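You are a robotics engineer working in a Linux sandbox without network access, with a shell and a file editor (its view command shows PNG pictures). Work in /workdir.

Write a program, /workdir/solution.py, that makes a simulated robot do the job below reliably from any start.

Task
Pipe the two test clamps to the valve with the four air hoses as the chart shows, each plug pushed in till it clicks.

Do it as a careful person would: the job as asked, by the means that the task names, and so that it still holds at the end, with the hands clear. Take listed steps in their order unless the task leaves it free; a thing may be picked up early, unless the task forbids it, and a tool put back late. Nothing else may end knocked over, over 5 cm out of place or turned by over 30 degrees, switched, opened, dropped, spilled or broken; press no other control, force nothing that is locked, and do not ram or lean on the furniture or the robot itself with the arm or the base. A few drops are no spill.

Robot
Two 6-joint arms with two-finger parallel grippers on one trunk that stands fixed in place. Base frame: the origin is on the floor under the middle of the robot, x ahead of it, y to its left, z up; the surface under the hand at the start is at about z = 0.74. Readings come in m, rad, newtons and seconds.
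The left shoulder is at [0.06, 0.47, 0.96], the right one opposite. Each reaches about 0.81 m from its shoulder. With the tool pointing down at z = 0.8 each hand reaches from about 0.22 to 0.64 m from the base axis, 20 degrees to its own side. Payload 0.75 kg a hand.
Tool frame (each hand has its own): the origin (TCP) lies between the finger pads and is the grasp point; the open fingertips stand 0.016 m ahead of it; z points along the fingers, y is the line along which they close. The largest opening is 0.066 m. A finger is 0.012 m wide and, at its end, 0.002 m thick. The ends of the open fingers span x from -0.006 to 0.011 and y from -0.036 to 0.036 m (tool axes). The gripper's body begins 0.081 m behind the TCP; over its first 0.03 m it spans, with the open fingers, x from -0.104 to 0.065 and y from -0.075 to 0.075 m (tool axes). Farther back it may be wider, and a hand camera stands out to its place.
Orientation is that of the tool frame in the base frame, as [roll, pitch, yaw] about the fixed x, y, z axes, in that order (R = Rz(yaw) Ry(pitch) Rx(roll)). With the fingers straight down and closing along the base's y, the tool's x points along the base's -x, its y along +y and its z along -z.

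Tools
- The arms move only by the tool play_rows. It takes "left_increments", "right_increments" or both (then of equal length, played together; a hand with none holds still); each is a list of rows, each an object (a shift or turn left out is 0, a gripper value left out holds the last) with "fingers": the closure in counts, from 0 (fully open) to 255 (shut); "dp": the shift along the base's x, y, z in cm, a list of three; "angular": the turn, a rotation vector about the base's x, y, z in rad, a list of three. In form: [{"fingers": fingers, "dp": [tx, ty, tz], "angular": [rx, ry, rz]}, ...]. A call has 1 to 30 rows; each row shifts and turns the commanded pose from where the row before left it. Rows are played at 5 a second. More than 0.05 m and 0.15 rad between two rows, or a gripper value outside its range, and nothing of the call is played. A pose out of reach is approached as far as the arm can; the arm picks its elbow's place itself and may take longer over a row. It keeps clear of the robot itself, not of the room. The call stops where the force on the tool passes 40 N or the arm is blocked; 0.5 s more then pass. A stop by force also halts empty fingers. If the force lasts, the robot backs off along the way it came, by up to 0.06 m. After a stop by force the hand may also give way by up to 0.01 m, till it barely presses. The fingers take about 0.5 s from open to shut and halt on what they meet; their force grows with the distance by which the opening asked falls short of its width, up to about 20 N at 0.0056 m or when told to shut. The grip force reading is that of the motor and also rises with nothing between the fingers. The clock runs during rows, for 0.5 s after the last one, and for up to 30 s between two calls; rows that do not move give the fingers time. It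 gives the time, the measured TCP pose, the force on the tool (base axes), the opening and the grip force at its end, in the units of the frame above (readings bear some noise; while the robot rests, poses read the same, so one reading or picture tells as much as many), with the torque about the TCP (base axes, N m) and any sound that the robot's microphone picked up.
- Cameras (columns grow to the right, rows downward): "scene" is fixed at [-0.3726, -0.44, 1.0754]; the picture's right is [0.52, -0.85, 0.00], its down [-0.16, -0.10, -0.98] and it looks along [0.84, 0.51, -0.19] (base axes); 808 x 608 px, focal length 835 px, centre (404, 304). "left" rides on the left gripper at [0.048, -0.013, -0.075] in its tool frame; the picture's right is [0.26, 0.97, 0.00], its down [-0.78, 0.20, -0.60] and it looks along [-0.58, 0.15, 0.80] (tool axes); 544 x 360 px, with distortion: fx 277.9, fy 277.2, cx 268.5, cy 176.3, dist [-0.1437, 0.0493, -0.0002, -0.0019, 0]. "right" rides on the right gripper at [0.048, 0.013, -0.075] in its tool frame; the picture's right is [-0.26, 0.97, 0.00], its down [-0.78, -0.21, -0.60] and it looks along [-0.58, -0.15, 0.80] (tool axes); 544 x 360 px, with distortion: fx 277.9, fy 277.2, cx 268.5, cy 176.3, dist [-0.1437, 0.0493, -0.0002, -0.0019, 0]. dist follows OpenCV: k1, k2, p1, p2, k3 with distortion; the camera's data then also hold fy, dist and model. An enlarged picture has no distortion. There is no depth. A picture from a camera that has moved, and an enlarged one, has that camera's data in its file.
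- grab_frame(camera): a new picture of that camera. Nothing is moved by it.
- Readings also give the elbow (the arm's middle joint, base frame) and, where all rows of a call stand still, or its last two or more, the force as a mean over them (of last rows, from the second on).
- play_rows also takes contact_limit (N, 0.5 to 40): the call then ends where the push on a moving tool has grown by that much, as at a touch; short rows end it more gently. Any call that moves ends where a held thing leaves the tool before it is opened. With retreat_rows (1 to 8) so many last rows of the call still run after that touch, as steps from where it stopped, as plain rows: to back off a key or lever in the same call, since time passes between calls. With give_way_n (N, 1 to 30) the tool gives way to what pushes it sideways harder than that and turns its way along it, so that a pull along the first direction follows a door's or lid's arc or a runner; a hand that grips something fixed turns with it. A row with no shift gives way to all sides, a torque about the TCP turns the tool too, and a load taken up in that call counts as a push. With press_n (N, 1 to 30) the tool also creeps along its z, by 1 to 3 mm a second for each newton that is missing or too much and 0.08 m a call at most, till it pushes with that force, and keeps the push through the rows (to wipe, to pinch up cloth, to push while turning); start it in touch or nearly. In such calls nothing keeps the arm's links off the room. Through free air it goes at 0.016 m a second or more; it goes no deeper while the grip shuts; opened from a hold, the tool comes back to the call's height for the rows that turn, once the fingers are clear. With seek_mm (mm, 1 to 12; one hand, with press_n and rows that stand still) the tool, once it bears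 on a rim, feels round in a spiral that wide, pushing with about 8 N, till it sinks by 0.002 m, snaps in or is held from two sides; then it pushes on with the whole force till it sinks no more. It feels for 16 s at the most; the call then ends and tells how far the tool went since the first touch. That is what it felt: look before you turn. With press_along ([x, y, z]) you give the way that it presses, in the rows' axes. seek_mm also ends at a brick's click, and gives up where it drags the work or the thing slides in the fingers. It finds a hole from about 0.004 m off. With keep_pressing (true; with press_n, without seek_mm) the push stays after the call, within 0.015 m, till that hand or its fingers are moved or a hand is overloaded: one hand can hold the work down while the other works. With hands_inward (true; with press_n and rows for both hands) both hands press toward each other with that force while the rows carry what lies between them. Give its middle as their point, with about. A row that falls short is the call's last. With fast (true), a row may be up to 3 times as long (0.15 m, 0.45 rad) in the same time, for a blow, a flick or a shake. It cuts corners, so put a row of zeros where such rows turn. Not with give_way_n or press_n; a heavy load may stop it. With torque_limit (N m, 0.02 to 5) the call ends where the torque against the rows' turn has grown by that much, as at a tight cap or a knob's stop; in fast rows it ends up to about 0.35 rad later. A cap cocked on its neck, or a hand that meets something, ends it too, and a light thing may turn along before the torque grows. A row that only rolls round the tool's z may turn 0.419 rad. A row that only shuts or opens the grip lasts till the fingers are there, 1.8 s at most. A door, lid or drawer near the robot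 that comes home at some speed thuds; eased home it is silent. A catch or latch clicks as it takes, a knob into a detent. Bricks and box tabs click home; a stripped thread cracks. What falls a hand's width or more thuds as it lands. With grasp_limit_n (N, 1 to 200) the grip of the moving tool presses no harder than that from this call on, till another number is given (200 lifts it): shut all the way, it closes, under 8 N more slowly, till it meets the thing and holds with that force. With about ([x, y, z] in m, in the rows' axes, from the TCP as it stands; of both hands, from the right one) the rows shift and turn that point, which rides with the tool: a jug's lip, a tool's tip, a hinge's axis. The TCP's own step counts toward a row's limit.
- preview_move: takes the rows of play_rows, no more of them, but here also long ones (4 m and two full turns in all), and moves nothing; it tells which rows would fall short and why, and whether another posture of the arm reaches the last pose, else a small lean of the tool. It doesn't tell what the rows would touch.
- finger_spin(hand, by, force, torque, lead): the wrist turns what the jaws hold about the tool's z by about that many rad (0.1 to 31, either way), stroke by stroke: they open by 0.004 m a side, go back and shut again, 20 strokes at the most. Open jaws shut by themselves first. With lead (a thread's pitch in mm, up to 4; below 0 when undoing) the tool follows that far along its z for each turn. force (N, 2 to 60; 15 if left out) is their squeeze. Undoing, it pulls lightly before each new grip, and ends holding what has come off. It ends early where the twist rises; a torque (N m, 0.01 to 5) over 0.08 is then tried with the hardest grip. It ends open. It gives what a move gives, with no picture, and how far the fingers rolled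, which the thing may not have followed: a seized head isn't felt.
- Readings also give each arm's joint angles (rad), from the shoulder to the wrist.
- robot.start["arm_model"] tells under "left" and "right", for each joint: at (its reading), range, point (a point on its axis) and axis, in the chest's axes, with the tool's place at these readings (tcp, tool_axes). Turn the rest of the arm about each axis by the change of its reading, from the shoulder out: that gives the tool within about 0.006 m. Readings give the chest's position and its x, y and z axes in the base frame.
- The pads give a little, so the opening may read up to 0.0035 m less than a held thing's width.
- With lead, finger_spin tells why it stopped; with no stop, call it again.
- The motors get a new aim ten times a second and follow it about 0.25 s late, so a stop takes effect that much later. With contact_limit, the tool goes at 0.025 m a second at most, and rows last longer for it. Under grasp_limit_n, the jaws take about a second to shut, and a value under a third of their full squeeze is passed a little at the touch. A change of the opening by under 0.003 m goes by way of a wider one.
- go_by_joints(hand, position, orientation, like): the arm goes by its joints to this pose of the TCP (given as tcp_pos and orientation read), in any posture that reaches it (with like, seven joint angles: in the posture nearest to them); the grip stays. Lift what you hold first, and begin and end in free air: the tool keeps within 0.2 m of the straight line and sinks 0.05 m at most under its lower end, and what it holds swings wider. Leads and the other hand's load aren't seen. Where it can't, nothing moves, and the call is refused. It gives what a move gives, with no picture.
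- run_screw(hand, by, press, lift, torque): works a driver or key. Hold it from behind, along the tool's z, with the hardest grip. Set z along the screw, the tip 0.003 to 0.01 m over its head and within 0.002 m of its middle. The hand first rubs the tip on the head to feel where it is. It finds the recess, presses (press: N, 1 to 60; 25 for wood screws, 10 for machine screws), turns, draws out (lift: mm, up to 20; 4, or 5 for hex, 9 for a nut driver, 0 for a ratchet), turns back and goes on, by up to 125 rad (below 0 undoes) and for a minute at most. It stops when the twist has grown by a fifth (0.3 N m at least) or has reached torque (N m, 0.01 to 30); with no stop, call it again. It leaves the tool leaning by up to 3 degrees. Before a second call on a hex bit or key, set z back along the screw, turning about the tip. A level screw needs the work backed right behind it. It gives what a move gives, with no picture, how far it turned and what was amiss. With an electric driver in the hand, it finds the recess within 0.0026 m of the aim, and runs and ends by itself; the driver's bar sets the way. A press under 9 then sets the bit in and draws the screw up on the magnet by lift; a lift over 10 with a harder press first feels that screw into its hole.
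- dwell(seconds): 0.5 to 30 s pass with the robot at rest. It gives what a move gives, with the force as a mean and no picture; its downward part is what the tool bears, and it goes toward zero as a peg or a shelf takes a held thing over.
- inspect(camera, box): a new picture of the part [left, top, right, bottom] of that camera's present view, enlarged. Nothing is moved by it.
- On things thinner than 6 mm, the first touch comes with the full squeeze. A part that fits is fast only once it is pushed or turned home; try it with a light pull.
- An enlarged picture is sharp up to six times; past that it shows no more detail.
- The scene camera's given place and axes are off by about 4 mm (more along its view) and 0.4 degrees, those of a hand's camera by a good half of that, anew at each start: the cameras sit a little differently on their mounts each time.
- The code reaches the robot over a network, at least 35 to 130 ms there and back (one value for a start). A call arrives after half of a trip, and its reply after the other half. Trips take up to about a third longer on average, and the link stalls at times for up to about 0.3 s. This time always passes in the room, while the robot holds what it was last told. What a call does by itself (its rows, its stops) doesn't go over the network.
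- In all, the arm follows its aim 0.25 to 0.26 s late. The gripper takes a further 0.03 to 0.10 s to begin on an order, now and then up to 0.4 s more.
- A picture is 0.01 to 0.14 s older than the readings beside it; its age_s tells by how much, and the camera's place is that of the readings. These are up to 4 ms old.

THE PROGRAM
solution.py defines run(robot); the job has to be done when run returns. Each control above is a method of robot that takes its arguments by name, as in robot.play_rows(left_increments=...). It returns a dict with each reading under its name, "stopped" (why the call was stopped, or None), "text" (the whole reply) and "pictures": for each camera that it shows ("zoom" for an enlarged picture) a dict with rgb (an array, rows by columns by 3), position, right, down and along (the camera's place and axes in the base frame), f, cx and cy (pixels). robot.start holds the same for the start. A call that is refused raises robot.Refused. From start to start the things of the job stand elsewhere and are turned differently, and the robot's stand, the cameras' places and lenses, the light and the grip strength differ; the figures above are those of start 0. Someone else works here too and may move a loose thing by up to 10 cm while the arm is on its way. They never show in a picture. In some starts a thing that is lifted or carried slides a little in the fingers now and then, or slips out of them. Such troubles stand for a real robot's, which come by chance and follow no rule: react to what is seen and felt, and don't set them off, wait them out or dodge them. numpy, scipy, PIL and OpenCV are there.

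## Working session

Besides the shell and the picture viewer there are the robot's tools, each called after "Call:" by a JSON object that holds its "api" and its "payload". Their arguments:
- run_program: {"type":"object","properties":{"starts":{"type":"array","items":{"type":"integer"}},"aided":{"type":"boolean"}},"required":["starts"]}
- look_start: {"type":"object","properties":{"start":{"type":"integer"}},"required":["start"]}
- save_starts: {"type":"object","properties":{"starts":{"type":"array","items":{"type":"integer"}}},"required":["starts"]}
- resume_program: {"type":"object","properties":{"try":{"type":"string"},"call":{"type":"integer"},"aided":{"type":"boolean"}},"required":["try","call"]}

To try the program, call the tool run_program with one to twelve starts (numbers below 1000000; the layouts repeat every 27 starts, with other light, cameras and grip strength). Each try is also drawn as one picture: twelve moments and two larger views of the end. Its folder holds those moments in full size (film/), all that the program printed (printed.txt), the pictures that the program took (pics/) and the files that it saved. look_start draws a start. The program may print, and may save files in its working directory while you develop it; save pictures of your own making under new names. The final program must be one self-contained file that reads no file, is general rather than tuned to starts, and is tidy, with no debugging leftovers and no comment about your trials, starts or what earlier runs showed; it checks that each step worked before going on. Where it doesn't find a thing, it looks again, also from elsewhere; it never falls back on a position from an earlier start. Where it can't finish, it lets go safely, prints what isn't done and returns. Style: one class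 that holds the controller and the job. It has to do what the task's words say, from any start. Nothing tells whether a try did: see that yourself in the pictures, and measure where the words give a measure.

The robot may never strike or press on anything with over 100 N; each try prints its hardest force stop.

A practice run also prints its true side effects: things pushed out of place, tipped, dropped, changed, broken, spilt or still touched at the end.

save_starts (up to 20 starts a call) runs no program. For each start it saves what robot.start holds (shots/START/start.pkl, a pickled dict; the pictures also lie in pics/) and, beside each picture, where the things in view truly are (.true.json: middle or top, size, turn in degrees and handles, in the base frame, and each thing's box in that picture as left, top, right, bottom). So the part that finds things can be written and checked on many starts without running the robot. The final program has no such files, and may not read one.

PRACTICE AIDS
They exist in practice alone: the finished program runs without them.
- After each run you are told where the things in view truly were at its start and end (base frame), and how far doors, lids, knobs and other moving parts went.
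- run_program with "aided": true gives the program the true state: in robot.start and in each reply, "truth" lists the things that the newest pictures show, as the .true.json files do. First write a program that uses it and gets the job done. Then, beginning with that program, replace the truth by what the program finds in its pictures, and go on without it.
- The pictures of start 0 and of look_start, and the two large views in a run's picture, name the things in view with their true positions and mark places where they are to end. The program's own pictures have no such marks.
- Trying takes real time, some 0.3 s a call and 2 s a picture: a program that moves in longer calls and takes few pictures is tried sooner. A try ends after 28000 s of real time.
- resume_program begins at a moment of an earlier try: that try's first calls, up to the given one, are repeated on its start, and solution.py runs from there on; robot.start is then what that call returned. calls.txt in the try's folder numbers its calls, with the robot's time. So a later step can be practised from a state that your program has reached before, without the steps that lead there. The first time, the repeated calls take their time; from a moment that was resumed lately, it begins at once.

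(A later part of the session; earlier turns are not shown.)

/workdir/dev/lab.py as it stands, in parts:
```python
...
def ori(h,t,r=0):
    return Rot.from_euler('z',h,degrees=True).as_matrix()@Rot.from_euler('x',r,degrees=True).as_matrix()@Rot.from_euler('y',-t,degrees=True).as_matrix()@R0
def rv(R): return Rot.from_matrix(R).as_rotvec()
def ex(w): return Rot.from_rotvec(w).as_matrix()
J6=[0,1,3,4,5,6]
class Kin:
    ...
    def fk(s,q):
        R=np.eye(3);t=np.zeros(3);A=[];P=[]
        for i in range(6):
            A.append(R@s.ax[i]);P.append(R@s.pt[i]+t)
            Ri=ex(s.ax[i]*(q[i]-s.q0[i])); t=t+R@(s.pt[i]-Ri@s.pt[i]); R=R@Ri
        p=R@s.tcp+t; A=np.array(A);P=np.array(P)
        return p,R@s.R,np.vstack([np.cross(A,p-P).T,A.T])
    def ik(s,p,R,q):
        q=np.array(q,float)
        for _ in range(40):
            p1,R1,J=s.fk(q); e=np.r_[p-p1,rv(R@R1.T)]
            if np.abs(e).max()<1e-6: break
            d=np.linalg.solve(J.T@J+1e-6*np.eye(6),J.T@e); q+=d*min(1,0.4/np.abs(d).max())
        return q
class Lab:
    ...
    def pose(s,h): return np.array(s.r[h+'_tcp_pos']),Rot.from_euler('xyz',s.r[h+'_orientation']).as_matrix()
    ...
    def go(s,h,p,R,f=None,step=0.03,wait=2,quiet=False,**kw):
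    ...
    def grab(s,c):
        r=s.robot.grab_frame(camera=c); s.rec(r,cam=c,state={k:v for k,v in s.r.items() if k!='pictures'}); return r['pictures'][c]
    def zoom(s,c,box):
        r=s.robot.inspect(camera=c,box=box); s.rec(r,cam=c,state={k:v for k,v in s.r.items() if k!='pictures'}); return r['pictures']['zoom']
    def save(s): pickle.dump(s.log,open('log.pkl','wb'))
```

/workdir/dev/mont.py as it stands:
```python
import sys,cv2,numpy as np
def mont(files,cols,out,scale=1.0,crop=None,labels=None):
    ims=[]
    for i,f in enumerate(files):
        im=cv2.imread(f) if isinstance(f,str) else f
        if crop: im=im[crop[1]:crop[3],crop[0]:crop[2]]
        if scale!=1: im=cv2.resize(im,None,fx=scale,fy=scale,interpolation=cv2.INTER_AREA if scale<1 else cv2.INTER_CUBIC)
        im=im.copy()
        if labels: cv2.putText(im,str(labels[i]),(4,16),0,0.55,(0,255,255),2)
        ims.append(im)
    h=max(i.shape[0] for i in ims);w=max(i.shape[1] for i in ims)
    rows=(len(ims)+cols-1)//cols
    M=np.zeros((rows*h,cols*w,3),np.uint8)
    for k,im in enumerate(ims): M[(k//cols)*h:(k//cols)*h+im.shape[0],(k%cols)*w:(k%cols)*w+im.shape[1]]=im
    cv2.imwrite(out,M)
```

```bash
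cd /workdir; cat >> dev/lab.py <<'E'
W=np.array([2.5,12,9,2.5,2.5,3.5])/1000
class Lab2(Lab):
    def __init__(s,robot,delta=None):
        super().__init__(robot); s.out=open('out.txt','w')
        s.K={h:Kin(robot.start['arm_model'][h]) for h in s.cmd}; s.c={h:np.zeros(6) for h in s.cmd}; s.delta=delta or {h:np.zeros(6) for h in s.cmd}
    def p(s,*a): print(*a,file=s.out,flush=True)
    def q(s,h): return np.array(s.r[h+'_joint angles'])[J6]
    def J(s,h): return s.K[h].fk(s.q(h))[2]
    def diff(s,a,b): return np.r_[a[0]-b[0],rv(a[1]@b[1].T)]
    def add(s,a,d): return a[0]+d[:3],ex(d[3:])@a[1]
    def true(s,h): return s.add(s.pose(h),s.J(h)@s.delta[h])
    def to_read(s,h,p,R):
        q=s.K[h].ik(np.array(p),R,s.q(h)); return s.K[h].fk(q-s.delta[h])[:2]
    def mv(s,h,p,R,**k):
        a=s.pose(h); r=s.go(h,p,R,quiet=True,**k); J=s.J(h); b=s.pose(h)
        dq=np.linalg.solve(J,s.diff(b,a)); E=np.linalg.solve(J,s.diff(s.cmd[h],b))
        s.c[h]=np.where(np.abs(dq)>0.002,E-W*np.sign(dq),np.clip(s.c[h],E-W,E+W)); return r
    def servo(s,h,p,R,tol=0.0005,n=8,**k):
        for i in range(n):
            J=s.J(h); e=s.diff((np.array(p),R),s.pose(h))
            if np.linalg.norm(e[:3])<tol and np.linalg.norm(e[3:])<0.008: break
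            dq=np.linalg.solve(J,e); E=s.c[h]+W*np.clip(dq/0.0007,-1,1)
            s.mv(h,*s.add((np.array(p),R),J@E),wait=0,**k)
        e=s.diff((np.array(p),R),s.pose(h)); s.p('servo',h,i,np.round(e[:3]*1000,1),np.round(np.degrees(e[3:]),2))
    def show(s,h,tag=''):
        r=s.r; p,R=s.true(h); s.p(tag,'t',r['time'],np.round(p*1000,1),'lag',np.round((s.cmd[h][0]-s.pose(h)[0])*1000,1),'F',r.get(h+'_mean force',r[h+'_contact_force']),'gap',r[h+'_finger_gap'],r[h+'_gripper_force'],r['stopped'],[l for l in r['text'].split('\n') if not l.startswith(('left','right','chest','time'))])
    def plugs(s,col):
        tr=[d for d in s.log if d.get('truth')][-1]['truth']; return [t for t in tr if t['name']==col+' hose plug']
    def pl(s,col): s.p('   ',[(t['centre'],t['yaw'],t['tilt']) for t in s.plugs(col)])
E
cat > solution.py <<'E'
import sys; sys.path.insert(0,'/workdir/dev')
from lab import *
def run(robot):
    L=Lab2(robot,{'left':np.radians([0.8,0.5,0,-1.5,-1.4,-2.2]),'right':np.radians([0.1,0.3,0.1,0.7,-0.8,2.9])}); h='left'
    L.go('right',[0.28,-0.36,1.05],ori(0,0),quiet=True)
    base=np.array([0.40,0.2,0.83]); R=ori(0,20); L.mv(h,base,R)
    rng=np.random.default_rng(0)
    for k in range(10): L.servo(h,base+rng.normal(size=3)*0.003,R)
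    for f in (50,100,130,160,190,220,255,150):
        L.go(h,*L.cmd[h],f=f,quiet=True); L.show(h,f)
        if f in (255,150): L.grab(h)
    R=ori(88,20); c=np.array([0.372,0.224-0.0055,0.7475]); g=c-R@np.array([0.003,0,0.011])
    L.mv(h,*L.to_read(h,g+[0,0,0.06],R)); L.grab(h)
    L.servo(h,*L.to_read(h,g+[0,0,0.025],R)); L.grab(h); L.show(h)
    L.servo(h,*L.to_read(h,g+[0,0,0.006],R)); L.grab(h); L.show(h)
    for k in range(6):
        p,Rc=L.cmd[h]; L.mv(h,p-[0,0,0.0025],Rc); L.show(h,'down')
    L.grab(h)
    L.go(h,*L.cmd[h],f=255,wait=5,quiet=True); L.show(h,'shut'); L.grab(h); L.pl('black')
    L.mv(h,*L.to_read(h,g+[0,0,0.04],R)); L.show(h,'lift'); L.grab(h); L.pl('black')
    R=ori(0,20); port=np.array([0.484,0.2045,0.777]); g=port-[0.0305,0,0]-R@np.array([0.003,0,0.011])
    L.mv(h,*L.to_read(h,g+[-0.04,0,0.01],R),step=0.015); L.show(h,'turned'); L.grab(h); L.pl('black'); L.grab('scene')
    L.servo(h,*L.to_read(h,g+[-0.012,0,0],R)); L.show(h,'pre'); L.grab(h); L.pl('black'); L.zoom(h,[180,70,380,230])
    L.save()
E
```

```text
(no output)
```

Call:
{"api": "run_program", "payload": {"starts": [0], "aided": true}}

```text
start 0: the program ran to its end; ended at 112 s after 120 calls; force stops 0; side effects: none; picture: runs/006_start0/film.png
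truly, at the start (base frame, m): blue air hose middle [0.446, 0.097, 0.746]; blue hose plug middle [0.424, 0.334, 0.747], turned 7.0 degrees; blue hose plug middle [0.475, -0.14, 0.747], turned -176.0 degrees; black air hose middle [0.389, -0.012, 0.743]; black hose plug middle [0.372, 0.224, 0.747], turned -2.0 degrees; black hose plug middle [0.449, -0.241, 0.747], turned -166.0 degrees; green air hose middle [0.428, 0.107, 0.745]; green hose plug middle [0.441, 0.345, 0.747], turned 5.0 degrees; green hose plug middle [0.393, -0.129, 0.748], turned 166.0 degrees; red air hose middle [0.3, -0.13, 0.743]; red hose plug middle [0.329, -0.366, 0.747], turned -174.0 degrees
truly, at the end (base frame, m): blue air hose middle [0.446, 0.097, 0.746]; blue hose plug middle [0.424, 0.334, 0.747], turned 7.0 degrees; blue hose plug middle [0.475, -0.14, 0.747], turned -176.0 degrees; black air hose middle [0.392, -0.011, 0.743]; black hose plug middle [0.377, 0.225, 0.747], turned -2.0 degrees; black hose plug middle [0.449, -0.241, 0.748], turned -165.0 degrees; green air hose middle [0.428, 0.107, 0.745]; green hose plug middle [0.441, 0.345, 0.748], turned 5.0 degrees; green hose plug middle [0.393, -0.128, 0.748], turned 166.0 degrees; red air hose middle [0.3, -0.13, 0.743]; red hose plug middle [0.329, -0.366, 0.747], turned -174.0 degrees; hose chart middle [0.785, 0.005, 0.873], turned -104.0 degrees
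```

```bash
cd /workdir; cat > dev/pm.py <<'E'
import sys,glob,os; sys.path.insert(0,'/workdir/dev')
from mont import mont
import cv2
run=sys.argv[1]; run=sorted(glob.glob('/workdir/runs/*'))[-1] if run=='last' else '/workdir/runs/'+run
fs=sorted(glob.glob(run+'/pics/*.png'),key=lambda f:int(os.path.basename(f).split('_')[0]))[3:]
sel=eval('fs'+sys.argv[2]) if len(sys.argv)>2 and sys.argv[2].startswith('[') else [f for f in fs if os.path.basename(f).split('_')[0].lstrip('0') in sys.argv[2].split(',')]
cols=int(sys.argv[3]) if len(sys.argv)>3 else 3; w=int(sys.argv[4]) if len(sys.argv)>4 else 480
ims=[]
for f in sel:
    im=cv2.imread(f); k=min(w/im.shape[1],w*0.665/im.shape[0]); ims.append(cv2.resize(im,None,fx=k,fy=k,interpolation=cv2.INTER_AREA))
mont(ims,cols,'/workdir/tmp/p1.png',1,None,[os.path.basename(f)[:-4] for f in sel])
E
cat $(ls -d runs/* | tail -1)/out.txt; python3 dev/pm.py last '[:]' 3 480
```

```text
servo left 7 [ 0.1  0.1 -0.3] [ 0.09 -0.12  0.24]
servo left 7 [-0.4 -0.1 -0.3] [-0.08  0.34  0.29]
servo left 4 [-0.1  0.4  0.1] [-0.19 -0.    0.36]
servo left 7 [-0.5  0.7 -1.6] [0.19 0.22 0.39]
servo left 7 [-1.1  0.5 -0.9] [-0.03  0.11  0.08]
servo left 3 [ 0.3 -0.2  0.1] [-0.09 -0.    0.06]
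servo left 7 [-0.5  0.3 -0.3] [ 0.09 -0.   -0.  ]
servo left 3 [-0.2  0.3  0.2] [ 0.19  0.17 -0.14]
servo left 6 [-0.1 -0.4 -0. ] [-0.35  0.11  0.13]
servo left 7 [-0.1 -0.7 -0.2] [-0.14  0.11  0.04]
50 t 60.7 [396.4 193.6 827.6] lag [ 0.8 -0.4 -7.1] F [-0.08, -0.11, 1.84] gap 0.0529 0.1 None []
100 t 62.2 [395.6 194.2 826.9] lag [ 1.6 -1.  -6.4] F [0.41, -1.01, 1.98] gap 0.0399 0.0 None []
130 t 63.6 [395.5 194.4 826.5] lag [ 1.7 -1.2 -6. ] F [0.1, -0.19, 1.92] gap 0.0319 0.1 None []
160 t 65.0 [395.7 194.7 825.8] lag [ 1.5 -1.5 -5.3] F [0.26, -0.92, 1.89] gap 0.025 0.1 None []
190 t 66.5 [395.6 195.  825.4] lag [ 1.7 -1.8 -4.9] F [0.41, -0.47, 1.49] gap 0.017 0.1 None []
220 t 68.0 [395.2 194.7 825.1] lag [ 2.1 -1.5 -4.6] F [-0.88, 0.24, 1.46] gap 0.0101 0.0 None []
255 t 69.4 [395.8 195.4 825.3] lag [ 1.4 -2.2 -4.8] F [0.01, 0.39, 1.35] gap 0.0 15.9 None []
150 t 70.9 [395.4 195.3 824.9] lag [ 1.9 -2.1 -4.4] F [-0.53, -0.07, 1.34] gap 0.0271 0.0 None []
servo left 7 [-0.2  0.6  1. ] [0.18 0.02 0.14]
 t 81.9 [372.2 217.  782.9] lag [ 9.1 -7.  10.9] F [0.7, -1.0, -3.5] gap 0.0271 0.1 None []
servo left 7 [-0.8  1.3 -0.7] [ 0.04  0.13 -0.21]
 t 89.1 [372.9 216.4 765.5] lag [ 8.7 -8.3 10. ] F [-1.6, 1.6, -2.9] gap 0.0271 0.0 None []
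down t 90.4 [373.4 215.4 766.7] lag [ 8.2 -7.3  6.3] F [-1.56, 2.08, -1.75] gap 0.0271 0.1 None []
down t 91.7 [375.3 214.5 767.1] lag [ 6.3 -6.4  3.4] F [-2.2, 1.78, -0.21] gap 0.0271 0.1 None []
down t 92.9 [376.  213.3 767.1] lag [ 5.5 -5.2  0.9] F [-2.4, 2.06, 0.52] gap 0.0271 0.1 None []
down t 94.2 [376.9 212.4 767. ] lag [ 4.6 -4.3 -1.5] F [-1.37, 0.99, 1.04] gap 0.0271 0.0 None []
down t 95.4 [377.6 211.5 766.8] lag [ 3.9 -3.5 -3.7] F [-2.06, 1.88, 1.32] gap 0.0271 0.1 None []
down t 96.6 [378.8 210.6 765.8] lag [ 2.7 -2.6 -5.2] F [-1.97, 1.66, 1.96] gap 0.0271 0.0 None []
shut t 98.8 [379.7 208.6 767.6] lag [ 1.7 -0.7 -7. ] F [-1.42, 0.67, 7.9] gap 0.0 15.8 None []
    [([0.379, 0.224, 0.747], -3.0, 91), ([0.449, -0.241, 0.748], -165.0, 90)]
lift t 100.4 [368.4 223.2 790.5] lag [ 3.7 -5.5  8.2] F [4.77, -4.26, -3.29] gap 0.0 15.5 None []
    [([0.377, 0.225, 0.747], -2.0, 90), ([0.449, -0.241, 0.748], -165.0, 90)]
turned t 104.2 [407.6 208.4 787.7] lag [ 5.1 -3.9 10.5] F [4.29, -4.81, -3.46] gap 0.0 15.8 None []
    [([0.377, 0.225, 0.747], -2.0, 90), ([0.449, -0.241, 0.748], -165.0, 90)]
servo left 7 [0.5 0.4 0.8] [ 0.   -0.08  0.09]
pre t 111.3 [440.3 204.3 787.6] lag [ 3.8 -0.9  6.8] F [2.4, -2.2, -2.3] gap 0.0 16.0 None []
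    [([0.377, 0.225, 0.747], -2.0, 90), ([0.449, -0.241, 0.748], -165.0, 90)]
```

View /workdir/tmp/p1.png

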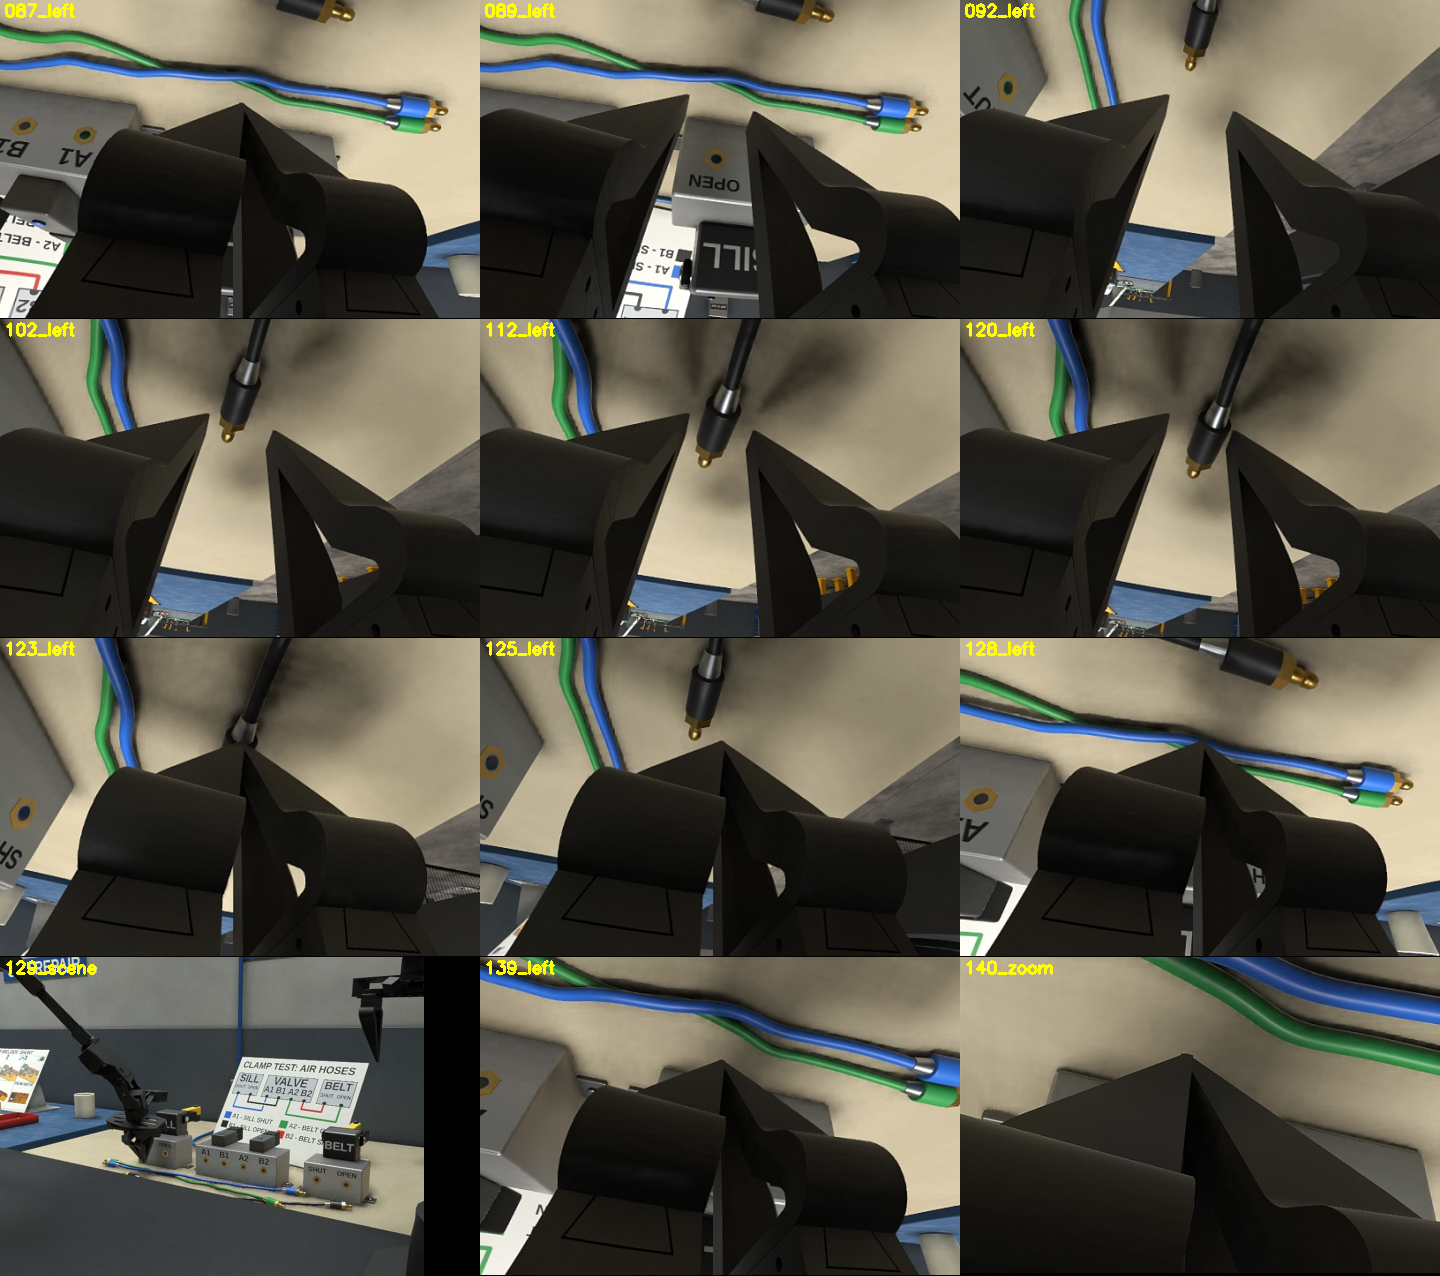

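```bash
cd /workdir; cat > dev/an6.py <<'E'
import sys; sys.path.insert(0,'/workdir/dev')
from lab import *
np.set_printoptions(precision=1,suppress=True,linewidth=180,formatter={'float':lambda x:'%5.1f'%x})
log=pickle.load(open(f'runs/{sys.argv[1]}/log.pkl','rb')); h='left'; K=Kin(log[0]['arm_model'][h]); prev=None;n=0
for d in log[1:]:
    if d.get('hand')!=h: continue
    J=K.fk(np.array(d[h+'_joint angles'])[J6])[2]; P=(np.array(d[h+'_tcp_pos']),Rot.from_euler('xyz',d[h+'_orientation']).as_matrix())
    df=lambda a,b:np.linalg.solve(J,np.r_[a[0]-b[0],rv(a[1]@b[1].T)])*1000
    if prev is not None and n in eval(sys.argv[2]): print(n,'E',df(d['cmd'][h],P),'moved',df(P,prev),'dcmd',df(d['cmd'][h],pc))
    prev=P; pc=d['cmd'][h]; n+=1
E
python3 dev/an6.py 006_start0 'range(1,42)'
```

```text
1 E [ -3.2  18.0 -30.3  16.8  17.4 -16.8] moved [  1.0  22.2 -25.5   9.6  11.9 -17.1] dcmd [ -2.3  18.6 -38.7  17.5  20.2 -22.7]
2 E [ -2.9  -9.5  -7.1   8.1  13.4  -1.8] moved [ -3.1  -0.0  -0.4  11.3   7.3  -6.3] dcmd [ -2.8 -27.5  22.8   3.1   3.2   8.2]
3 E [  4.3 -13.1  -7.7  -3.6   4.9   8.3] moved [ -0.0   0.0   5.8  -1.7  -0.6   4.6] dcmd [  7.2  -3.5   5.2 -13.5  -9.0  15.0]
4 E [  0.3 -16.6 -22.6   9.8   2.1  -7.3] moved [  6.1   0.4  -2.9 -20.6  -0.7  18.8] dcmd [  2.2  -3.3 -17.7  -7.4  -3.5   3.7]
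5 E [ -5.3 -19.6  -2.8  14.2   0.4 -16.1] moved [ -3.4  -0.7   0.5  14.4  -0.8 -13.8] dcmd [ -9.0  -3.7  20.2  18.7  -2.7 -22.9]
6 E [ -3.9 -19.3  -3.5   2.6   0.4  -1.5] moved [ -1.6  -3.2   2.2   6.7  -1.7 -16.7] dcmd [ -0.2  -3.0   1.7  -5.3  -1.8  -1.8]
7 E [  1.6  -3.6 -20.4   7.0   5.7  -3.9] moved [ -0.8  -0.3   0.5 -16.6  -3.1  24.2] dcmd [  4.6  15.4 -16.4 -11.9   2.2  21.6]
8 E [  3.0   3.1 -21.7   5.5  11.8  -0.6] moved [  0.4  -0.6  -1.0  15.6   2.2 -19.4] dcmd [  1.8   6.1  -2.2  14.1   8.2 -16.2]
9 E [  6.9   9.4 -24.4  -4.7  14.3   9.5] moved [ -0.2   0.3  -0.4  -2.3  -1.7  10.3] dcmd [  3.8   6.6  -3.0 -12.4   0.9  20.4]
10 E [  4.8  15.0 -25.9   6.7  14.9   0.6] moved [  5.9  -0.8  -1.2 -16.1   2.1  11.3] dcmd [  3.9   4.7  -2.6  -5.0   2.6   3.0]
11 E [ -3.1  18.9 -25.1  15.9  13.0 -10.7] moved [  0.9   1.6  -2.3   6.8   1.9  -3.9] dcmd [ -7.0   5.5  -1.4  16.1  -0.1 -15.3]
12 E [ -1.8  21.0 -14.2   5.5   7.2  -1.9] moved [ -4.2   2.1   7.7  14.2   1.3 -13.0] dcmd [ -3.0   4.3  18.6   4.3  -4.5  -4.6]
13 E [  2.3  23.4 -27.4   5.4   5.8  -1.4] moved [  2.1  -0.1 -12.0 -15.1  -1.2  14.9] dcmd [  6.2   2.5 -25.3 -15.4  -2.8  15.7]
14 E [ -0.5  25.4 -14.3   8.2   6.1  -8.6] moved [ -3.1   0.5   9.6   7.1  -1.9  -6.2] dcmd [ -5.9   2.6  22.7   9.9  -1.6 -13.5]
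15 E [  7.5  26.0 -29.0  -2.0   5.0   0.3] moved [ -0.8   1.2  -8.0   3.0   4.9  -6.7] dcmd [  7.1   1.9 -22.8  -7.0   3.8   1.9]
16 E [  6.5  24.8 -13.8   2.9   4.0   3.2] moved [  4.1  -0.8   6.1 -15.2  -8.4  10.7] dcmd [  3.1  -2.0  21.3 -10.5  -9.5  13.9]
17 E [ -0.4  27.2 -13.6   0.7   0.8   5.8] moved [-13.8   6.2   1.0  14.8  -6.1 -23.3] dcmd [-20.8   8.6   1.2  13.0  -9.5 -21.1]
18 E [ -1.9  25.7 -18.9   4.9   5.0  -0.0] moved [ -0.6   2.6   1.0 -16.0  -7.5  22.0] dcmd [ -2.0   1.1  -4.2 -12.1  -3.4  16.5]
19 E [ -3.0   0.2 -32.0  17.3  13.8 -18.1] moved [ -0.3   0.1   0.1   1.6   0.3  -1.6] dcmd [ -1.5 -25.4 -13.1  13.9   9.1 -19.5]
20 E [ -4.0  -1.3 -29.9  17.7  12.0 -12.0] moved [ -0.1  -0.1  -2.9   6.8   5.7 -16.9] dcmd [ -1.1  -1.6  -0.7   7.3   3.8 -11.0]
21 E [  7.2 -13.1  -9.0   2.9  14.6   8.3] moved [ 15.6   0.1   6.9   5.9   4.6  17.1] dcmd [ 27.0 -11.4  27.5  -8.0   7.2  37.0]
22 E [  5.3 -15.9  -9.3  -6.0   4.0  10.3] moved [  8.3  -8.6   2.6  -5.3  13.9  10.6] dcmd [  6.5 -11.6   2.6 -14.5   3.1  13.1]
23 E [ -2.0 -17.0 -19.0   2.7  -3.6   1.0] moved [  0.4  -1.6   1.3 -13.4  -8.4  12.2] dcmd [ -6.9  -2.9  -8.4  -4.6 -16.0   2.8]
24 E [ -3.1 -18.0 -24.5  12.9   3.6  -7.5] moved [ -1.4   0.3  -4.2   4.2 -10.0  -8.4] dcmd [ -2.3  -1.2  -9.5  14.1  -2.6 -16.8]
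25 E [ -2.7 -15.6  -8.0   5.6  11.0  -4.3] moved [ -1.5  -4.0   4.6  12.0   5.2  -4.2] dcmd [ -1.2  -1.4  20.9   5.2  12.3  -1.6]
26 E [  2.0  11.3 -26.2   6.3  11.4  -3.7] moved [ -0.7  -0.3  -1.4 -12.6   1.9   9.1] dcmd [  4.0  26.5 -19.6 -12.1   2.4  10.0]
27 E [  1.7  14.1 -17.7   8.0   5.2  -5.7] moved [  1.4   0.0  -1.4   8.6   5.6 -10.8] dcmd [  1.1   2.8   7.1  10.4  -0.7 -13.1]
28 E [ -1.2  18.1  -9.2   3.0   4.2   7.5] moved [ -0.5  -1.2   2.3  -3.2  -9.2  -1.4] dcmd [ -3.4   2.8  10.7  -8.2 -10.2  11.9]
29 E [  5.3  22.1  -8.2   0.6   3.9   5.7] moved [  0.6   1.4  13.3  -8.2  -9.7  24.2] dcmd [  7.2   5.3  14.4 -11.0  -9.9  22.8]
30 E [  2.9  25.4 -10.3   8.7   5.5  -6.4] moved [  5.7   0.7   3.0 -10.6  -0.0   3.6] dcmd [  3.3   3.9   1.1  -2.4   1.3  -8.8]
31 E [ -3.9  24.5 -22.5  10.7   1.3  -6.1] moved [ -0.6   4.2  -7.9  10.7   4.7 -12.1] dcmd [ -7.3   3.3 -20.0  12.7   0.4 -11.7]
32 E [ -1.1  -0.8  -2.3  -3.1  -6.2  11.5] moved [ -4.6   0.4   3.7   6.1  -2.3  -3.7] dcmd [ -1.9 -24.9  23.9  -7.8  -9.8  14.0]
33 E [  6.4  -2.2  -7.2  -6.6   1.7  12.8] moved [  0.5   0.1   7.0 -11.0 -10.3  17.0] dcmd [  7.9  -1.3   2.1 -14.2  -2.3  18.1]
34 E [  0.6  -3.5 -23.3   5.7   6.1  -4.0] moved [  7.9   0.3  -7.0  -5.4   8.5   3.5] dcmd [  2.3  -1.2 -23.0   6.6  12.8 -13.0]
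35 E [ -3.7  -5.5 -16.2  14.5  10.9 -15.2] moved [ -6.3   0.3  13.0   3.8 -10.2  -5.9] dcmd [-10.8  -1.2  19.8  12.4  -5.5 -17.1]
36 E [  1.5  -5.1 -30.4  14.7  13.1 -12.6] moved [  0.4  -1.3 -15.4   2.9  12.2  -6.1] dcmd [  5.6  -1.3 -29.4   3.4  14.4  -3.7]
37 E [ -1.2  21.9 -32.3   7.9  18.0  -2.9] moved [ -8.9   0.1 -13.0  17.7   4.4 -25.9] dcmd [-11.8  26.6 -14.5  11.4   9.3 -16.9]
38 E [  4.2  24.0 -30.8   5.0  14.6  -4.5] moved [  1.8   1.2  -3.3  -7.9   8.3  17.1] dcmd [  7.1   3.2  -1.7 -11.0   4.8  15.7]
39 E [  2.5  24.4 -13.8  11.2   9.0 -11.6] moved [  0.9   1.6   2.5   0.7  -2.8  -8.3] dcmd [ -0.9   2.1  19.5   7.1  -8.5 -15.6]
40 E [ -2.7  -2.3 -12.9   7.9   6.8  -5.8] moved [-13.7  -0.3   1.5   8.5  -2.9 -23.3] dcmd [-19.0 -27.0   2.4   5.6  -5.2 -17.9]
41 E [ -0.4  -5.1 -11.5  -1.7   5.3   6.3] moved [ -4.2   0.0  -0.5   1.4  -0.7   0.6] dcmd [ -2.0  -2.7   0.9  -8.2  -2.3  12.6]
```

```bash
cd /workdir; cat > solution.py <<'E'
import sys; sys.path.insert(0,'/workdir/dev')
from lab import *
def run(robot):
    L=Lab2(robot); h='left'
    base=np.array([0.40,0.2,0.83]); R=ori(0,20); L.mv(h,base,R)
    K=L.K[h]; q=K.ik(base,R,L.q(h))
    for j,a in ((3,6),(5,6),(4,6),(0,5),(2,12),(1,15)):
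        for d in (1,1,1,0,-1,-1,-1,-1,0,1):
            q[j]+=d*a/1000; p,Rc,_=K.fk(q); L.mv(h,p,Rc,wait=0)
    L.save()
E
```

```text
(no output)
```

Call:
{"api": "run_program", "payload": {"starts": [0]}}

```text
start 0: the program ran to its end; ended at 53 s after 61 calls; force stops 0; side effects: none; picture: runs/007_start0/film.png
truly, at the start (base frame, m): blue air hose middle [0.446, 0.097, 0.746]; blue hose plug middle [0.424, 0.334, 0.747], turned 7.0 degrees; blue hose plug middle [0.475, -0.14, 0.747], turned -176.0 degrees; black air hose middle [0.389, -0.012, 0.743]; black hose plug middle [0.372, 0.224, 0.747], turned -2.0 degrees; black hose plug middle [0.449, -0.241, 0.747], turned -166.0 degrees; green air hose middle [0.428, 0.107, 0.745]; green hose plug middle [0.441, 0.345, 0.747], turned 5.0 degrees; green hose plug middle [0.393, -0.129, 0.748], turned 166.0 degrees; red air hose middle [0.3, -0.13, 0.743]; red hose plug middle [0.329, -0.366, 0.747], turned -174.0 degrees
truly, at the end (base frame, m): blue air hose middle [0.446, 0.097, 0.746]; blue hose plug middle [0.424, 0.334, 0.747], turned 7.0 degrees; blue hose plug middle [0.475, -0.14, 0.747], turned -176.0 degrees; black air hose middle [0.389, -0.012, 0.743]; black hose plug middle [0.372, 0.224, 0.747], turned -2.0 degrees; black hose plug middle [0.449, -0.241, 0.747], turned -166.0 degrees; green air hose middle [0.428, 0.107, 0.745]; green hose plug middle [0.441, 0.345, 0.747], turned 5.0 degrees; green hose plug middle [0.393, -0.129, 0.748], turned 166.0 degrees; red air hose middle [0.3, -0.13, 0.743]; red hose plug middle [0.329, -0.366, 0.747], turned -174.0 degrees; hose chart middle [0.785, 0.005, 0.873], turned -104.0 degrees
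```

```bash
cd /workdir; python3 dev/an6.py 007_start0 'range(1,62)' | cut -c1-100
```

```text
1 E [  0.8  19.4 -11.9   8.8   9.4  -3.0] moved [  0.3   1.5   0.7  -1.1  -2.1   3.6] dcmd [  0.0  -
2 E [ -2.1  18.7 -13.0  17.1   9.8  -9.0] moved [  2.9   0.7   1.0  -2.2  -0.4   5.9] dcmd [  0.1   
3 E [ -2.2  18.4 -13.4   8.7   7.8  -9.8] moved [  0.1   0.3   0.4  14.4   1.9   0.8] dcmd [  0.0   
4 E [ -2.2  18.3 -14.1   9.2   8.5 -10.4] moved [ -0.0   0.1   0.7  -0.5  -0.8   0.6] dcmd [ -0.0   
5 E [ -2.1  17.9 -13.5   7.7   7.2  -9.2] moved [ -0.2   0.4  -0.6  -4.6   1.3  -1.2] dcmd [ -0.0  -
6 E [ -1.3  17.8 -15.1   1.8   9.6  -7.1] moved [ -0.8   0.1   1.6  -0.2  -2.4  -2.1] dcmd [ -0.0  -
7 E [ -0.7  17.6 -14.5  -2.1   8.8  -3.5] moved [ -0.5   0.2  -0.6  -2.1   0.9  -3.5] dcmd [ -0.0  -
8 E [  1.5  18.0 -15.4  -4.1   9.0   1.0] moved [ -2.2  -0.4   0.9  -4.1  -0.3  -4.4] dcmd [ -0.0   
9 E [  1.5  17.9 -16.1  -3.6   9.8   0.4] moved [ -0.0   0.1   0.7  -0.5  -0.8   0.6] dcmd [ -0.0   
10 E [  1.1  17.1 -15.7   4.3   8.2  -1.6] moved [  0.4   0.8  -0.5  -1.9   1.6   2.0] dcmd [  0.0  
11 E [  0.5  17.3 -16.7   0.2   9.7   7.0] moved [  0.6  -0.2   1.1   4.0  -1.5  -2.5] dcmd [  0.0  
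12 E [  0.1  16.9 -15.9   9.8   7.2  -3.7] moved [  0.4   0.5  -0.9  -9.4   2.5  16.5] dcmd [  0.0  
13 E [  0.3  17.0 -16.5   5.7   8.3   2.0] moved [ -0.2  -0.1   0.5   4.1  -1.0   0.3] dcmd [  0.0  
14 E [ -0.6  16.3 -15.6   7.4   6.1  -0.2] moved [  0.9   0.7  -0.8  -1.7   2.2   2.2] dcmd [ -0.0  
15 E [ -0.4  15.7 -15.7   4.1   6.6  -1.6] moved [ -0.2   0.7   0.1   3.3  -0.5  -4.6] dcmd [ -0.0  
16 E [ -0.3  15.8 -16.0   4.1   6.7  -7.5] moved [ -0.2  -0.2   0.3  -0.0  -0.2  -0.1] dcmd [ -0.0  
17 E [  0.3  16.3 -17.4   7.3   8.9 -12.1] moved [ -0.6  -0.5   1.4  -3.2  -2.3  -1.5] dcmd [ -0.0  
18 E [ -0.1  15.8 -16.6   8.5   6.9  -8.0] moved [  0.5   0.4  -0.8  -1.2   2.0 -10.1] dcmd [ -0.0  
19 E [  0.1  15.9 -17.1   8.2   8.0  -5.7] moved [ -0.3  -0.0   0.5   0.3  -1.1  -2.3] dcmd [ -0.0  
20 E [  0.6  15.5 -16.8   3.9   8.5   2.3] moved [ -0.4   0.3  -0.3   4.2  -0.4  -2.0] dcmd [  0.0  
21 E [ -0.4  14.8 -16.0  -0.6  12.8   5.1] moved [  1.0   0.7  -0.7   4.4   1.7  -2.6] dcmd [  0.0  
22 E [  0.3  16.3 -17.9   5.7   7.8  -4.2] moved [ -0.8  -1.4   1.8  -6.0  10.9   9.0] dcmd [  0.0  
23 E [  0.7  16.4 -18.6   6.0  14.5  -4.2] moved [ -0.4  -0.1   0.7  -0.2  -0.6  -0.0] dcmd [  0.0  
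24 E [  0.5  16.3 -18.9   6.3  14.8  -4.7] moved [  0.2   0.1   0.4  -0.3  -0.3   0.5] dcmd [ -0.0  
25 E [ -0.1  15.6 -18.1   7.8   6.7  -6.5] moved [  0.6   0.8  -0.8  -1.6   2.0   1.8] dcmd [ -0.0  
26 E [  0.4  15.2 -16.7  -0.5  -0.1   3.8] moved [ -0.5   0.4  -1.5   8.3   0.8 -10.3] dcmd [ -0.0  
27 E [  0.5  15.5 -17.1  -1.4   3.9   7.4] moved [ -0.1  -0.3   0.4   0.9 -10.0  -3.7] dcmd [ -0.0  
28 E [ -0.9  15.9 -17.7   5.1  -0.4   0.8] moved [  1.3  -0.4   0.6  -6.5  -1.7   6.6] dcmd [  0.0  
29 E [ -1.5  13.6 -14.4   7.1  -2.0  -1.2] moved [  0.6   2.4  -3.3  -2.1   1.6   2.0] dcmd [ -0.0  
30 E [ -1.4  13.4 -13.7   6.9   3.5  -0.8] moved [  0.0   0.1  -0.7   0.3   0.5  -0.4] dcmd [  0.0  
31 E [  3.8  14.0 -14.6   5.8   5.3  -1.8] moved [ -0.2  -0.5   0.9   1.0  -1.7   1.0] dcmd [  5.0  
32 E [  4.8  14.9 -15.9   3.5   6.3  -1.8] moved [  4.1  -0.9   1.3   2.3  -1.0   0.1] dcmd [  5.0  
33 E [  1.9  14.7 -15.8   5.7   6.3  -5.4] moved [  7.8   0.2  -0.1  -2.1  -0.0   3.4] dcmd [  5.0  
34 E [  1.0  13.6 -14.4   7.3   3.9  -7.4] moved [  0.9   1.1  -1.4  -1.6   2.4   2.1] dcmd [ -0.0  
35 E [ -4.0  14.3 -16.2   9.6   7.6  -9.5] moved [ -0.1  -0.7   1.8  -2.2  -3.7   2.0] dcmd [ -5.0  
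36 E [ -3.4  14.4 -16.9   8.4   9.9  -3.5] moved [ -5.6  -0.2   0.7   1.2  -2.2  -6.1] dcmd [ -5.0  
37 E [ -4.6  13.8 -15.9   9.7   7.6  -4.7] moved [ -3.8   0.6  -1.1  -1.4   2.3   1.2] dcmd [ -5.0  
38 E [ -2.0  14.0 -16.7   8.9   9.5  -5.7] moved [ -7.6  -0.2   0.8   0.8  -1.8   1.0] dcmd [ -5.0  
39 E [ -0.7  14.3 -17.8   6.2  11.7  -3.3] moved [ -1.3  -0.3   1.1   2.7  -2.2  -2.4] dcmd [ -0.0  
40 E [  3.3  14.2 -18.5   7.0  12.1  -5.2] moved [  1.1   0.1   0.7  -0.8  -0.4   1.9] dcmd [  5.0  
41 E [  2.9  13.2  -5.1   2.6   7.4  -3.7] moved [  0.4   0.9  -1.4   4.3   4.8  -1.4] dcmd [ -0.0  
42 E [  4.0  14.2  -6.6   1.2   8.8   4.1] moved [ -1.1  -0.9  13.5   1.2  -1.4  -7.7] dcmd [ -0.0  
43 E [  3.6  13.5  -5.2   0.5   3.3   4.5] moved [  0.4   1.0  10.5   0.7   5.4  -0.4] dcmd [ -0.0  
44 E [  3.4  13.8  -6.8   1.3   4.4   3.4] moved [  0.2  -0.4   1.6  -0.7  -1.0   1.1] dcmd [ -0.0  
45 E [  3.1  13.6 -18.3   3.1   2.0   0.8] moved [  0.3   0.3  -0.5  -1.7   2.3   2.6] dcmd [  0.0  
46 E [  2.4  13.9 -26.5   4.4   2.8  -1.9] moved [  0.7  -0.4  -3.8  -1.3  -0.8   2.7] dcmd [  0.0  
47 E [  2.0  12.8 -21.8   1.0   2.1   8.9] moved [  0.3   1.3 -16.8   3.5   0.6 -10.8] dcmd [  0.0  
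48 E [  1.1  13.2 -21.3   2.0   2.4   6.5] moved [  0.9  -0.2 -12.6  -1.1  -0.4   2.5] dcmd [  0.0  
49 E [  1.6  13.2 -19.4  -0.2   2.1   7.3] moved [ -0.5   0.1  -1.9   2.2   0.4  -0.8] dcmd [ -0.0  
50 E [  1.6  13.6 -11.0  -2.2   6.9  10.1] moved [ -0.1  -0.4   3.5   1.9  -4.8  -2.7] dcmd [ -0.0  
51 E [  2.1  25.0 -11.9   6.4   6.5  -2.2] moved [ -0.5   3.4   1.2  -8.6   0.3  12.3] dcmd [  0.0  
52 E [  1.3  25.2 -12.1   5.3   4.9  -1.9] moved [  0.8  15.0   0.0   1.1   1.6  -0.3] dcmd [  0.0  
53 E [  0.9  29.4 -14.0   6.8   3.2  -6.4] moved [  0.4  10.9   1.8  -1.3   1.5   4.4] dcmd [  0.0  
54 E [  0.9  29.4 -15.3   7.6   4.5  -7.4] moved [ -0.0   0.0   1.4  -0.8  -1.3   1.0] dcmd [ -0.0  
55 E [  0.1  14.3 -15.9   3.6   3.5  -2.2] moved [  0.8   0.2   0.2   4.1   1.3  -5.4] dcmd [ -0.0 -
56 E [ -1.1  -0.7 -16.3   8.4   2.9  -9.2] moved [  1.1  -0.2   0.4  -4.7   0.7   6.9] dcmd [  0.0 -
57 E [ -1.3 -16.2 -15.9   3.9   4.1   0.9] moved [  0.2  -0.1  -0.0   4.6  -1.1 -10.3] dcmd [  0.0 -
58 E [ -0.7 -15.7 -16.8   6.0   5.1  -3.6] moved [ -0.6 -15.3   0.7  -2.2  -1.0   4.5] dcmd [  0.0 -
59 E [ -0.9 -15.0 -16.3   5.3   3.9  -2.9] moved [  0.2  -0.7  -0.5   0.7   1.2  -0.7] dcmd [ -0.0  
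60 E [ -2.0   0.9 -17.0   8.9   4.0  -7.8] moved [  1.2  -0.3   0.3  -3.6  -0.2   5.0] dcmd [ -0.0  
```

```bash
cd /workdir; python3 - <<'E'
import sys; sys.path.insert(0,'/workdir/dev')
from lab import *
np.set_printoptions(suppress=True,linewidth=180,formatter={'float':lambda x:'%6.1f'%x})
log=pickle.load(open('runs/007_start0/log.pkl','rb')); h='left'
c0=log[1]['cmd'][h]; q0=np.array(log[1]['left_joint angles'])[J6]
for n,d in enumerate(log[1:32]):
    c=d['cmd'][h]; Rm=Rot.from_euler('xyz',d['left_orientation']).as_matrix()
    print(n,'cmd',(c[0]-c0[0])*1000,rv(c[1]@c0[1].T)*1000,'meas',(np.array(d['left_tcp_pos'])-c0[0])*1000,rv(Rm@c0[1].T)*1000,'q',np.round((np.array(d['left_joint angles'])[J6]-q0)/0.001534).astype(int))
E
```

```text
0 cmd [   0.0    0.0    0.0] [   0.0    0.0    0.0] meas [  -0.2    0.4    6.2] [ -11.8  -10.9   -2.8] q [0 0 0 0 0 0]
1 cmd [  -0.6   -0.3   -0.2] [  -3.1    3.1    4.0] meas [  -0.3    0.3    5.5] [ -12.7  -11.0   -1.1] q [ 0  1  1  0 -1  3]
2 cmd [  -1.2   -0.6   -0.4] [  -6.3    6.3    8.1] meas [  -1.2   -0.3    5.0] [ -12.7  -11.0   -0.1] q [ 1  1  1  0 -2  6]
3 cmd [  -1.8   -1.0   -0.6] [  -9.4    9.4   12.1] meas [  -2.9   -0.6    4.2] [ -18.4   -2.1   10.9] q [ 2  2  1  8 -1  6]
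4 cmd [  -1.8   -1.0   -0.6] [  -9.4    9.4   12.1] meas [  -3.0   -0.5    4.0] [ -18.4   -2.1   10.9] q [ 2  2  2  8 -1  6]
5 cmd [  -1.2   -0.6   -0.4] [  -6.3    6.3    8.1] meas [  -2.5   -0.1    4.1] [ -14.6   -4.0    7.2] q [ 2  2  2  5 -1  6]
6 cmd [  -0.6   -0.3   -0.2] [  -3.1    3.1    4.0] meas [  -2.5    0.2    3.7] [ -14.6   -4.0    5.2] q [ 1  2  2  5 -1  3]
7 cmd [  -0.0    0.0    0.0] [  -0.0    0.0   -0.0] meas [  -2.1    0.5    3.8] [ -11.8   -5.0    1.3] q [ 1  2  2  3 -1  3]
8 cmd [   0.6    0.3    0.2] [   3.1   -3.1   -4.0] meas [  -1.3    1.6    3.9] [  -8.1   -6.9   -3.6] q [ 0  2  2 -1 -1  1]
9 cmd [   0.6    0.3    0.2] [   3.1   -3.1   -4.0] meas [  -1.4    1.7    3.7] [  -8.1   -6.9   -3.6] q [ 0  2  2 -1 -1  1]
10 cmd [  -0.0    0.0    0.0] [  -0.0    0.0   -0.0] meas [  -1.4    1.9    3.5] [  -6.2   -6.9   -2.9] q [ 0  2  3 -1 -2  1]
11 cmd [   0.0    0.0    0.0] [  -2.0    0.0    5.6] meas [  -2.1    1.5    3.2] [  -8.1   -4.9   -3.6] q [ 0  2  3  3 -1 -1]
12 cmd [   0.0    0.0    0.0] [  -4.1    0.0   11.3] meas [  -1.3    2.1    3.5] [  -7.1   -9.0    6.0] q [ 0  2  3 -5  0 10]
13 cmd [   0.0    0.0    0.0] [  -6.1    0.0   16.9] meas [  -1.7    1.9    3.3] [  -9.9   -7.0    8.9] q [ 0  3  3 -2  0 10]
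14 cmd [   0.0    0.0    0.0] [  -6.1    0.0   16.9] meas [  -1.8    1.9    3.2] [  -8.0   -7.0    9.6] q [ 0  3  3 -2  0 10]
15 cmd [   0.0    0.0    0.0] [  -4.1    0.0   11.3] meas [  -2.1    1.8    2.8] [  -8.0   -5.0    7.6] q [0 3 3 0 0 8]
16 cmd [   0.0    0.0    0.0] [  -2.0    0.0    5.6] meas [  -2.1    1.9    2.8] [  -8.0   -5.0    7.6] q [0 3 3 0 0 8]
17 cmd [  -0.0    0.0    0.0] [  -0.0    0.0   -0.0] meas [  -1.8    2.2    2.8] [  -7.1   -7.0    4.0] q [ 0  3  3 -3  0  8]
18 cmd [  -0.0   -0.0   -0.0] [   2.0   -0.0   -5.6] meas [  -1.8    2.3    2.8] [  -1.5   -6.9   -6.1] q [ 0  3  3 -3  0  1]
19 cmd [  -0.0   -0.0   -0.0] [   2.0   -0.0   -5.6] meas [  -1.8    2.3    2.7] [  -1.5   -6.9   -8.1] q [ 0  3  3 -3  0  0]
20 cmd [  -0.0    0.0    0.0] [  -0.0    0.0   -0.0] meas [  -2.0    2.1    2.5] [  -3.4   -4.9   -6.8] q [ 0  3  3 -2 -1  0]
21 cmd [  -0.5    1.1   -0.2] [   5.0    2.7    1.8] meas [  -2.7    1.7    2.2] [  -3.4   -1.9   -6.8] q [ 0  3  3  3 -1 -3]
22 cmd [  -1.0    2.1   -0.4] [  10.1    5.4    3.7] meas [  -3.2    4.6    2.2] [   6.2    0.1    1.7] q [ 0  3  3 -2  8  3]
23 cmd [  -1.5    3.2   -0.5] [  15.1    8.1    5.5] meas [  -3.2    4.8    2.1] [   6.2    0.1    1.7] q [ 0  3  3 -2  8  3]
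24 cmd [  -1.5    3.2   -0.5] [  15.1    8.1    5.5] meas [  -3.3    4.8    2.0] [   6.2    0.1    1.7] q [ 0  3  3 -2  8  3]
25 cmd [  -1.0    2.1   -0.4] [  10.1    5.4    3.7] meas [  -3.3    4.9    1.9] [   8.1    0.1    2.3] q [ 0  3  3 -2  8  3]
26 cmd [  -0.5    1.1   -0.2] [   5.0    2.7    1.8] meas [  -3.7    4.4    1.8] [   7.1    4.1   -1.0] q [ 0  3  3  1  8 -2]
27 cmd [  -0.0    0.0    0.0] [  -0.0    0.0   -0.0] meas [  -3.0    2.7    2.1] [  -0.4    0.1   -6.7] q [ 0  5  3  3  1 -5]
28 cmd [   0.5   -1.1    0.2] [  -5.0   -2.7   -1.8] meas [  -2.7    2.4    2.4] [  -0.6   -3.9   -6.8] q [ 1  5  3 -2  1  0]
29 cmd [   0.5   -1.1    0.2] [  -5.0   -2.7   -1.8] meas [  -2.1    1.9    2.3] [   0.5   -4.9   -6.4] q [ 1  5  2 -2  1  0]
30 cmd [  -0.0    0.0    0.0] [  -0.0    0.0   -0.0] meas [  -2.0    1.8    2.4] [   0.5   -4.9   -6.4] q [ 1  5  2 -2  1  0]
```

```bash
cd /workdir; python3 - <<'E'
s=open('dev/lab.py').read()
s=s.replace("W=np.array([2.5,12,9,2.5,2.5,3.5])/1000","W=np.array([2.0,18,7.5,0,0,0])/1000")
a=s.index("    def servo("); b=s.index("    def show(")
s=s[:a]+'''    def step(s,h,p,R,turn=True,**k):
        J=s.J(h); P=s.pose(h); e=s.diff((np.array(p),R),P)
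        if not turn: e[3:]=0
        dq=np.linalg.solve(J,e); E=np.linalg.solve(J,s.diff(s.cmd[h],P))
        dE=(s.c[h]+W*np.sign(dq)-E)*(W>0)*np.clip(np.abs(dq)/0.001,0,1)
        k.setdefault('wait',0)
        return s.mv(h,*s.add(s.cmd[h],J@(dq+dE)),**k)
    def servo(s,h,p,R,tol=0.0007,n=7,**k):
        tr=[]
        for i in range(n):
            e=s.diff((np.array(p),R),s.pose(h)); tr.append(round(np.linalg.norm(e[:3])*1000,1))
            if np.linalg.norm(e[:3])<tol and np.linalg.norm(e[3:])<0.02: break
            s.step(h,p,R,turn=np.linalg.norm(e[3:])>0.012,**k)
        e=s.diff((np.array(p),R),s.pose(h)); s.p('servo',h,*tr,np.round(e[:3]*1000,1),np.round(np.degrees(e[3:]),2))
'''+s[b:]
open('dev/lab.py','w').write(s)
E
cat > solution.py <<'E'
import sys; sys.path.insert(0,'/workdir/dev')
from lab import *
def run(robot):
    L=Lab2(robot,{'left':np.radians([0.8,0.5,0,-1.5,-1.4,-2.2]),'right':np.radians([0.1,0.3,0.1,0.7,-0.8,2.9])}); h='left'
    L.go('right',[0.28,-0.36,1.05],ori(0,0),quiet=True)
    base=np.array([0.42,0.21,0.80]); R=ori(0,20); L.mv(h,base,R,f=100)
    rng=np.random.default_rng(0)
    for k in range(10): L.servo(h,base+rng.normal(size=3)*0.003,R); L.zoom(h,[200,130,340,270])
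    L.go(h,*L.cmd[h],f=150,quiet=True)
    R=ori(88,20); c=np.array([0.372,0.224-0.0055,0.7475]); g=c-R@np.array([0.003,0,0.011])
    L.mv(h,*L.to_read(h,g+[0,0,0.06],R))
    L.step(h,*L.to_read(h,g+[0,0,0.025],R)); L.show(h)
    for z in (14,8,4,2,0,-2,-4):
        L.step(h,*L.to_read(h,g+[0,0,z/1000],R),turn=False,wait=2); L.show(h,z)
    L.grab(h)
    L.go(h,*L.cmd[h],f=255,wait=5,quiet=True); L.show(h,'shut'); L.grab(h); L.pl('black')
    L.step(h,*L.to_read(h,g+[0,0,0.04],R)); L.show(h,'lift'); L.grab(h); L.pl('black')
    R=ori(0,20); port=np.array([0.484,0.2045,0.777]); g=port-[0.0305,0,0]-R@np.array([0.003,0,0.011])
    L.mv(h,*L.to_read(h,g+[-0.04,0,0.01],R),step=0.015); L.show(h,'turned'); L.grab(h); L.pl('black'); L.grab('scene')
    L.servo(h,*L.to_read(h,g+[-0.012,0,0],R)); L.show(h,'pre'); L.grab(h); L.pl('black'); L.zoom(h,[200,80,340,220]); L.zoom('scene',[240,300,380,420])
    L.save()
E
```

```text
(no output)
```

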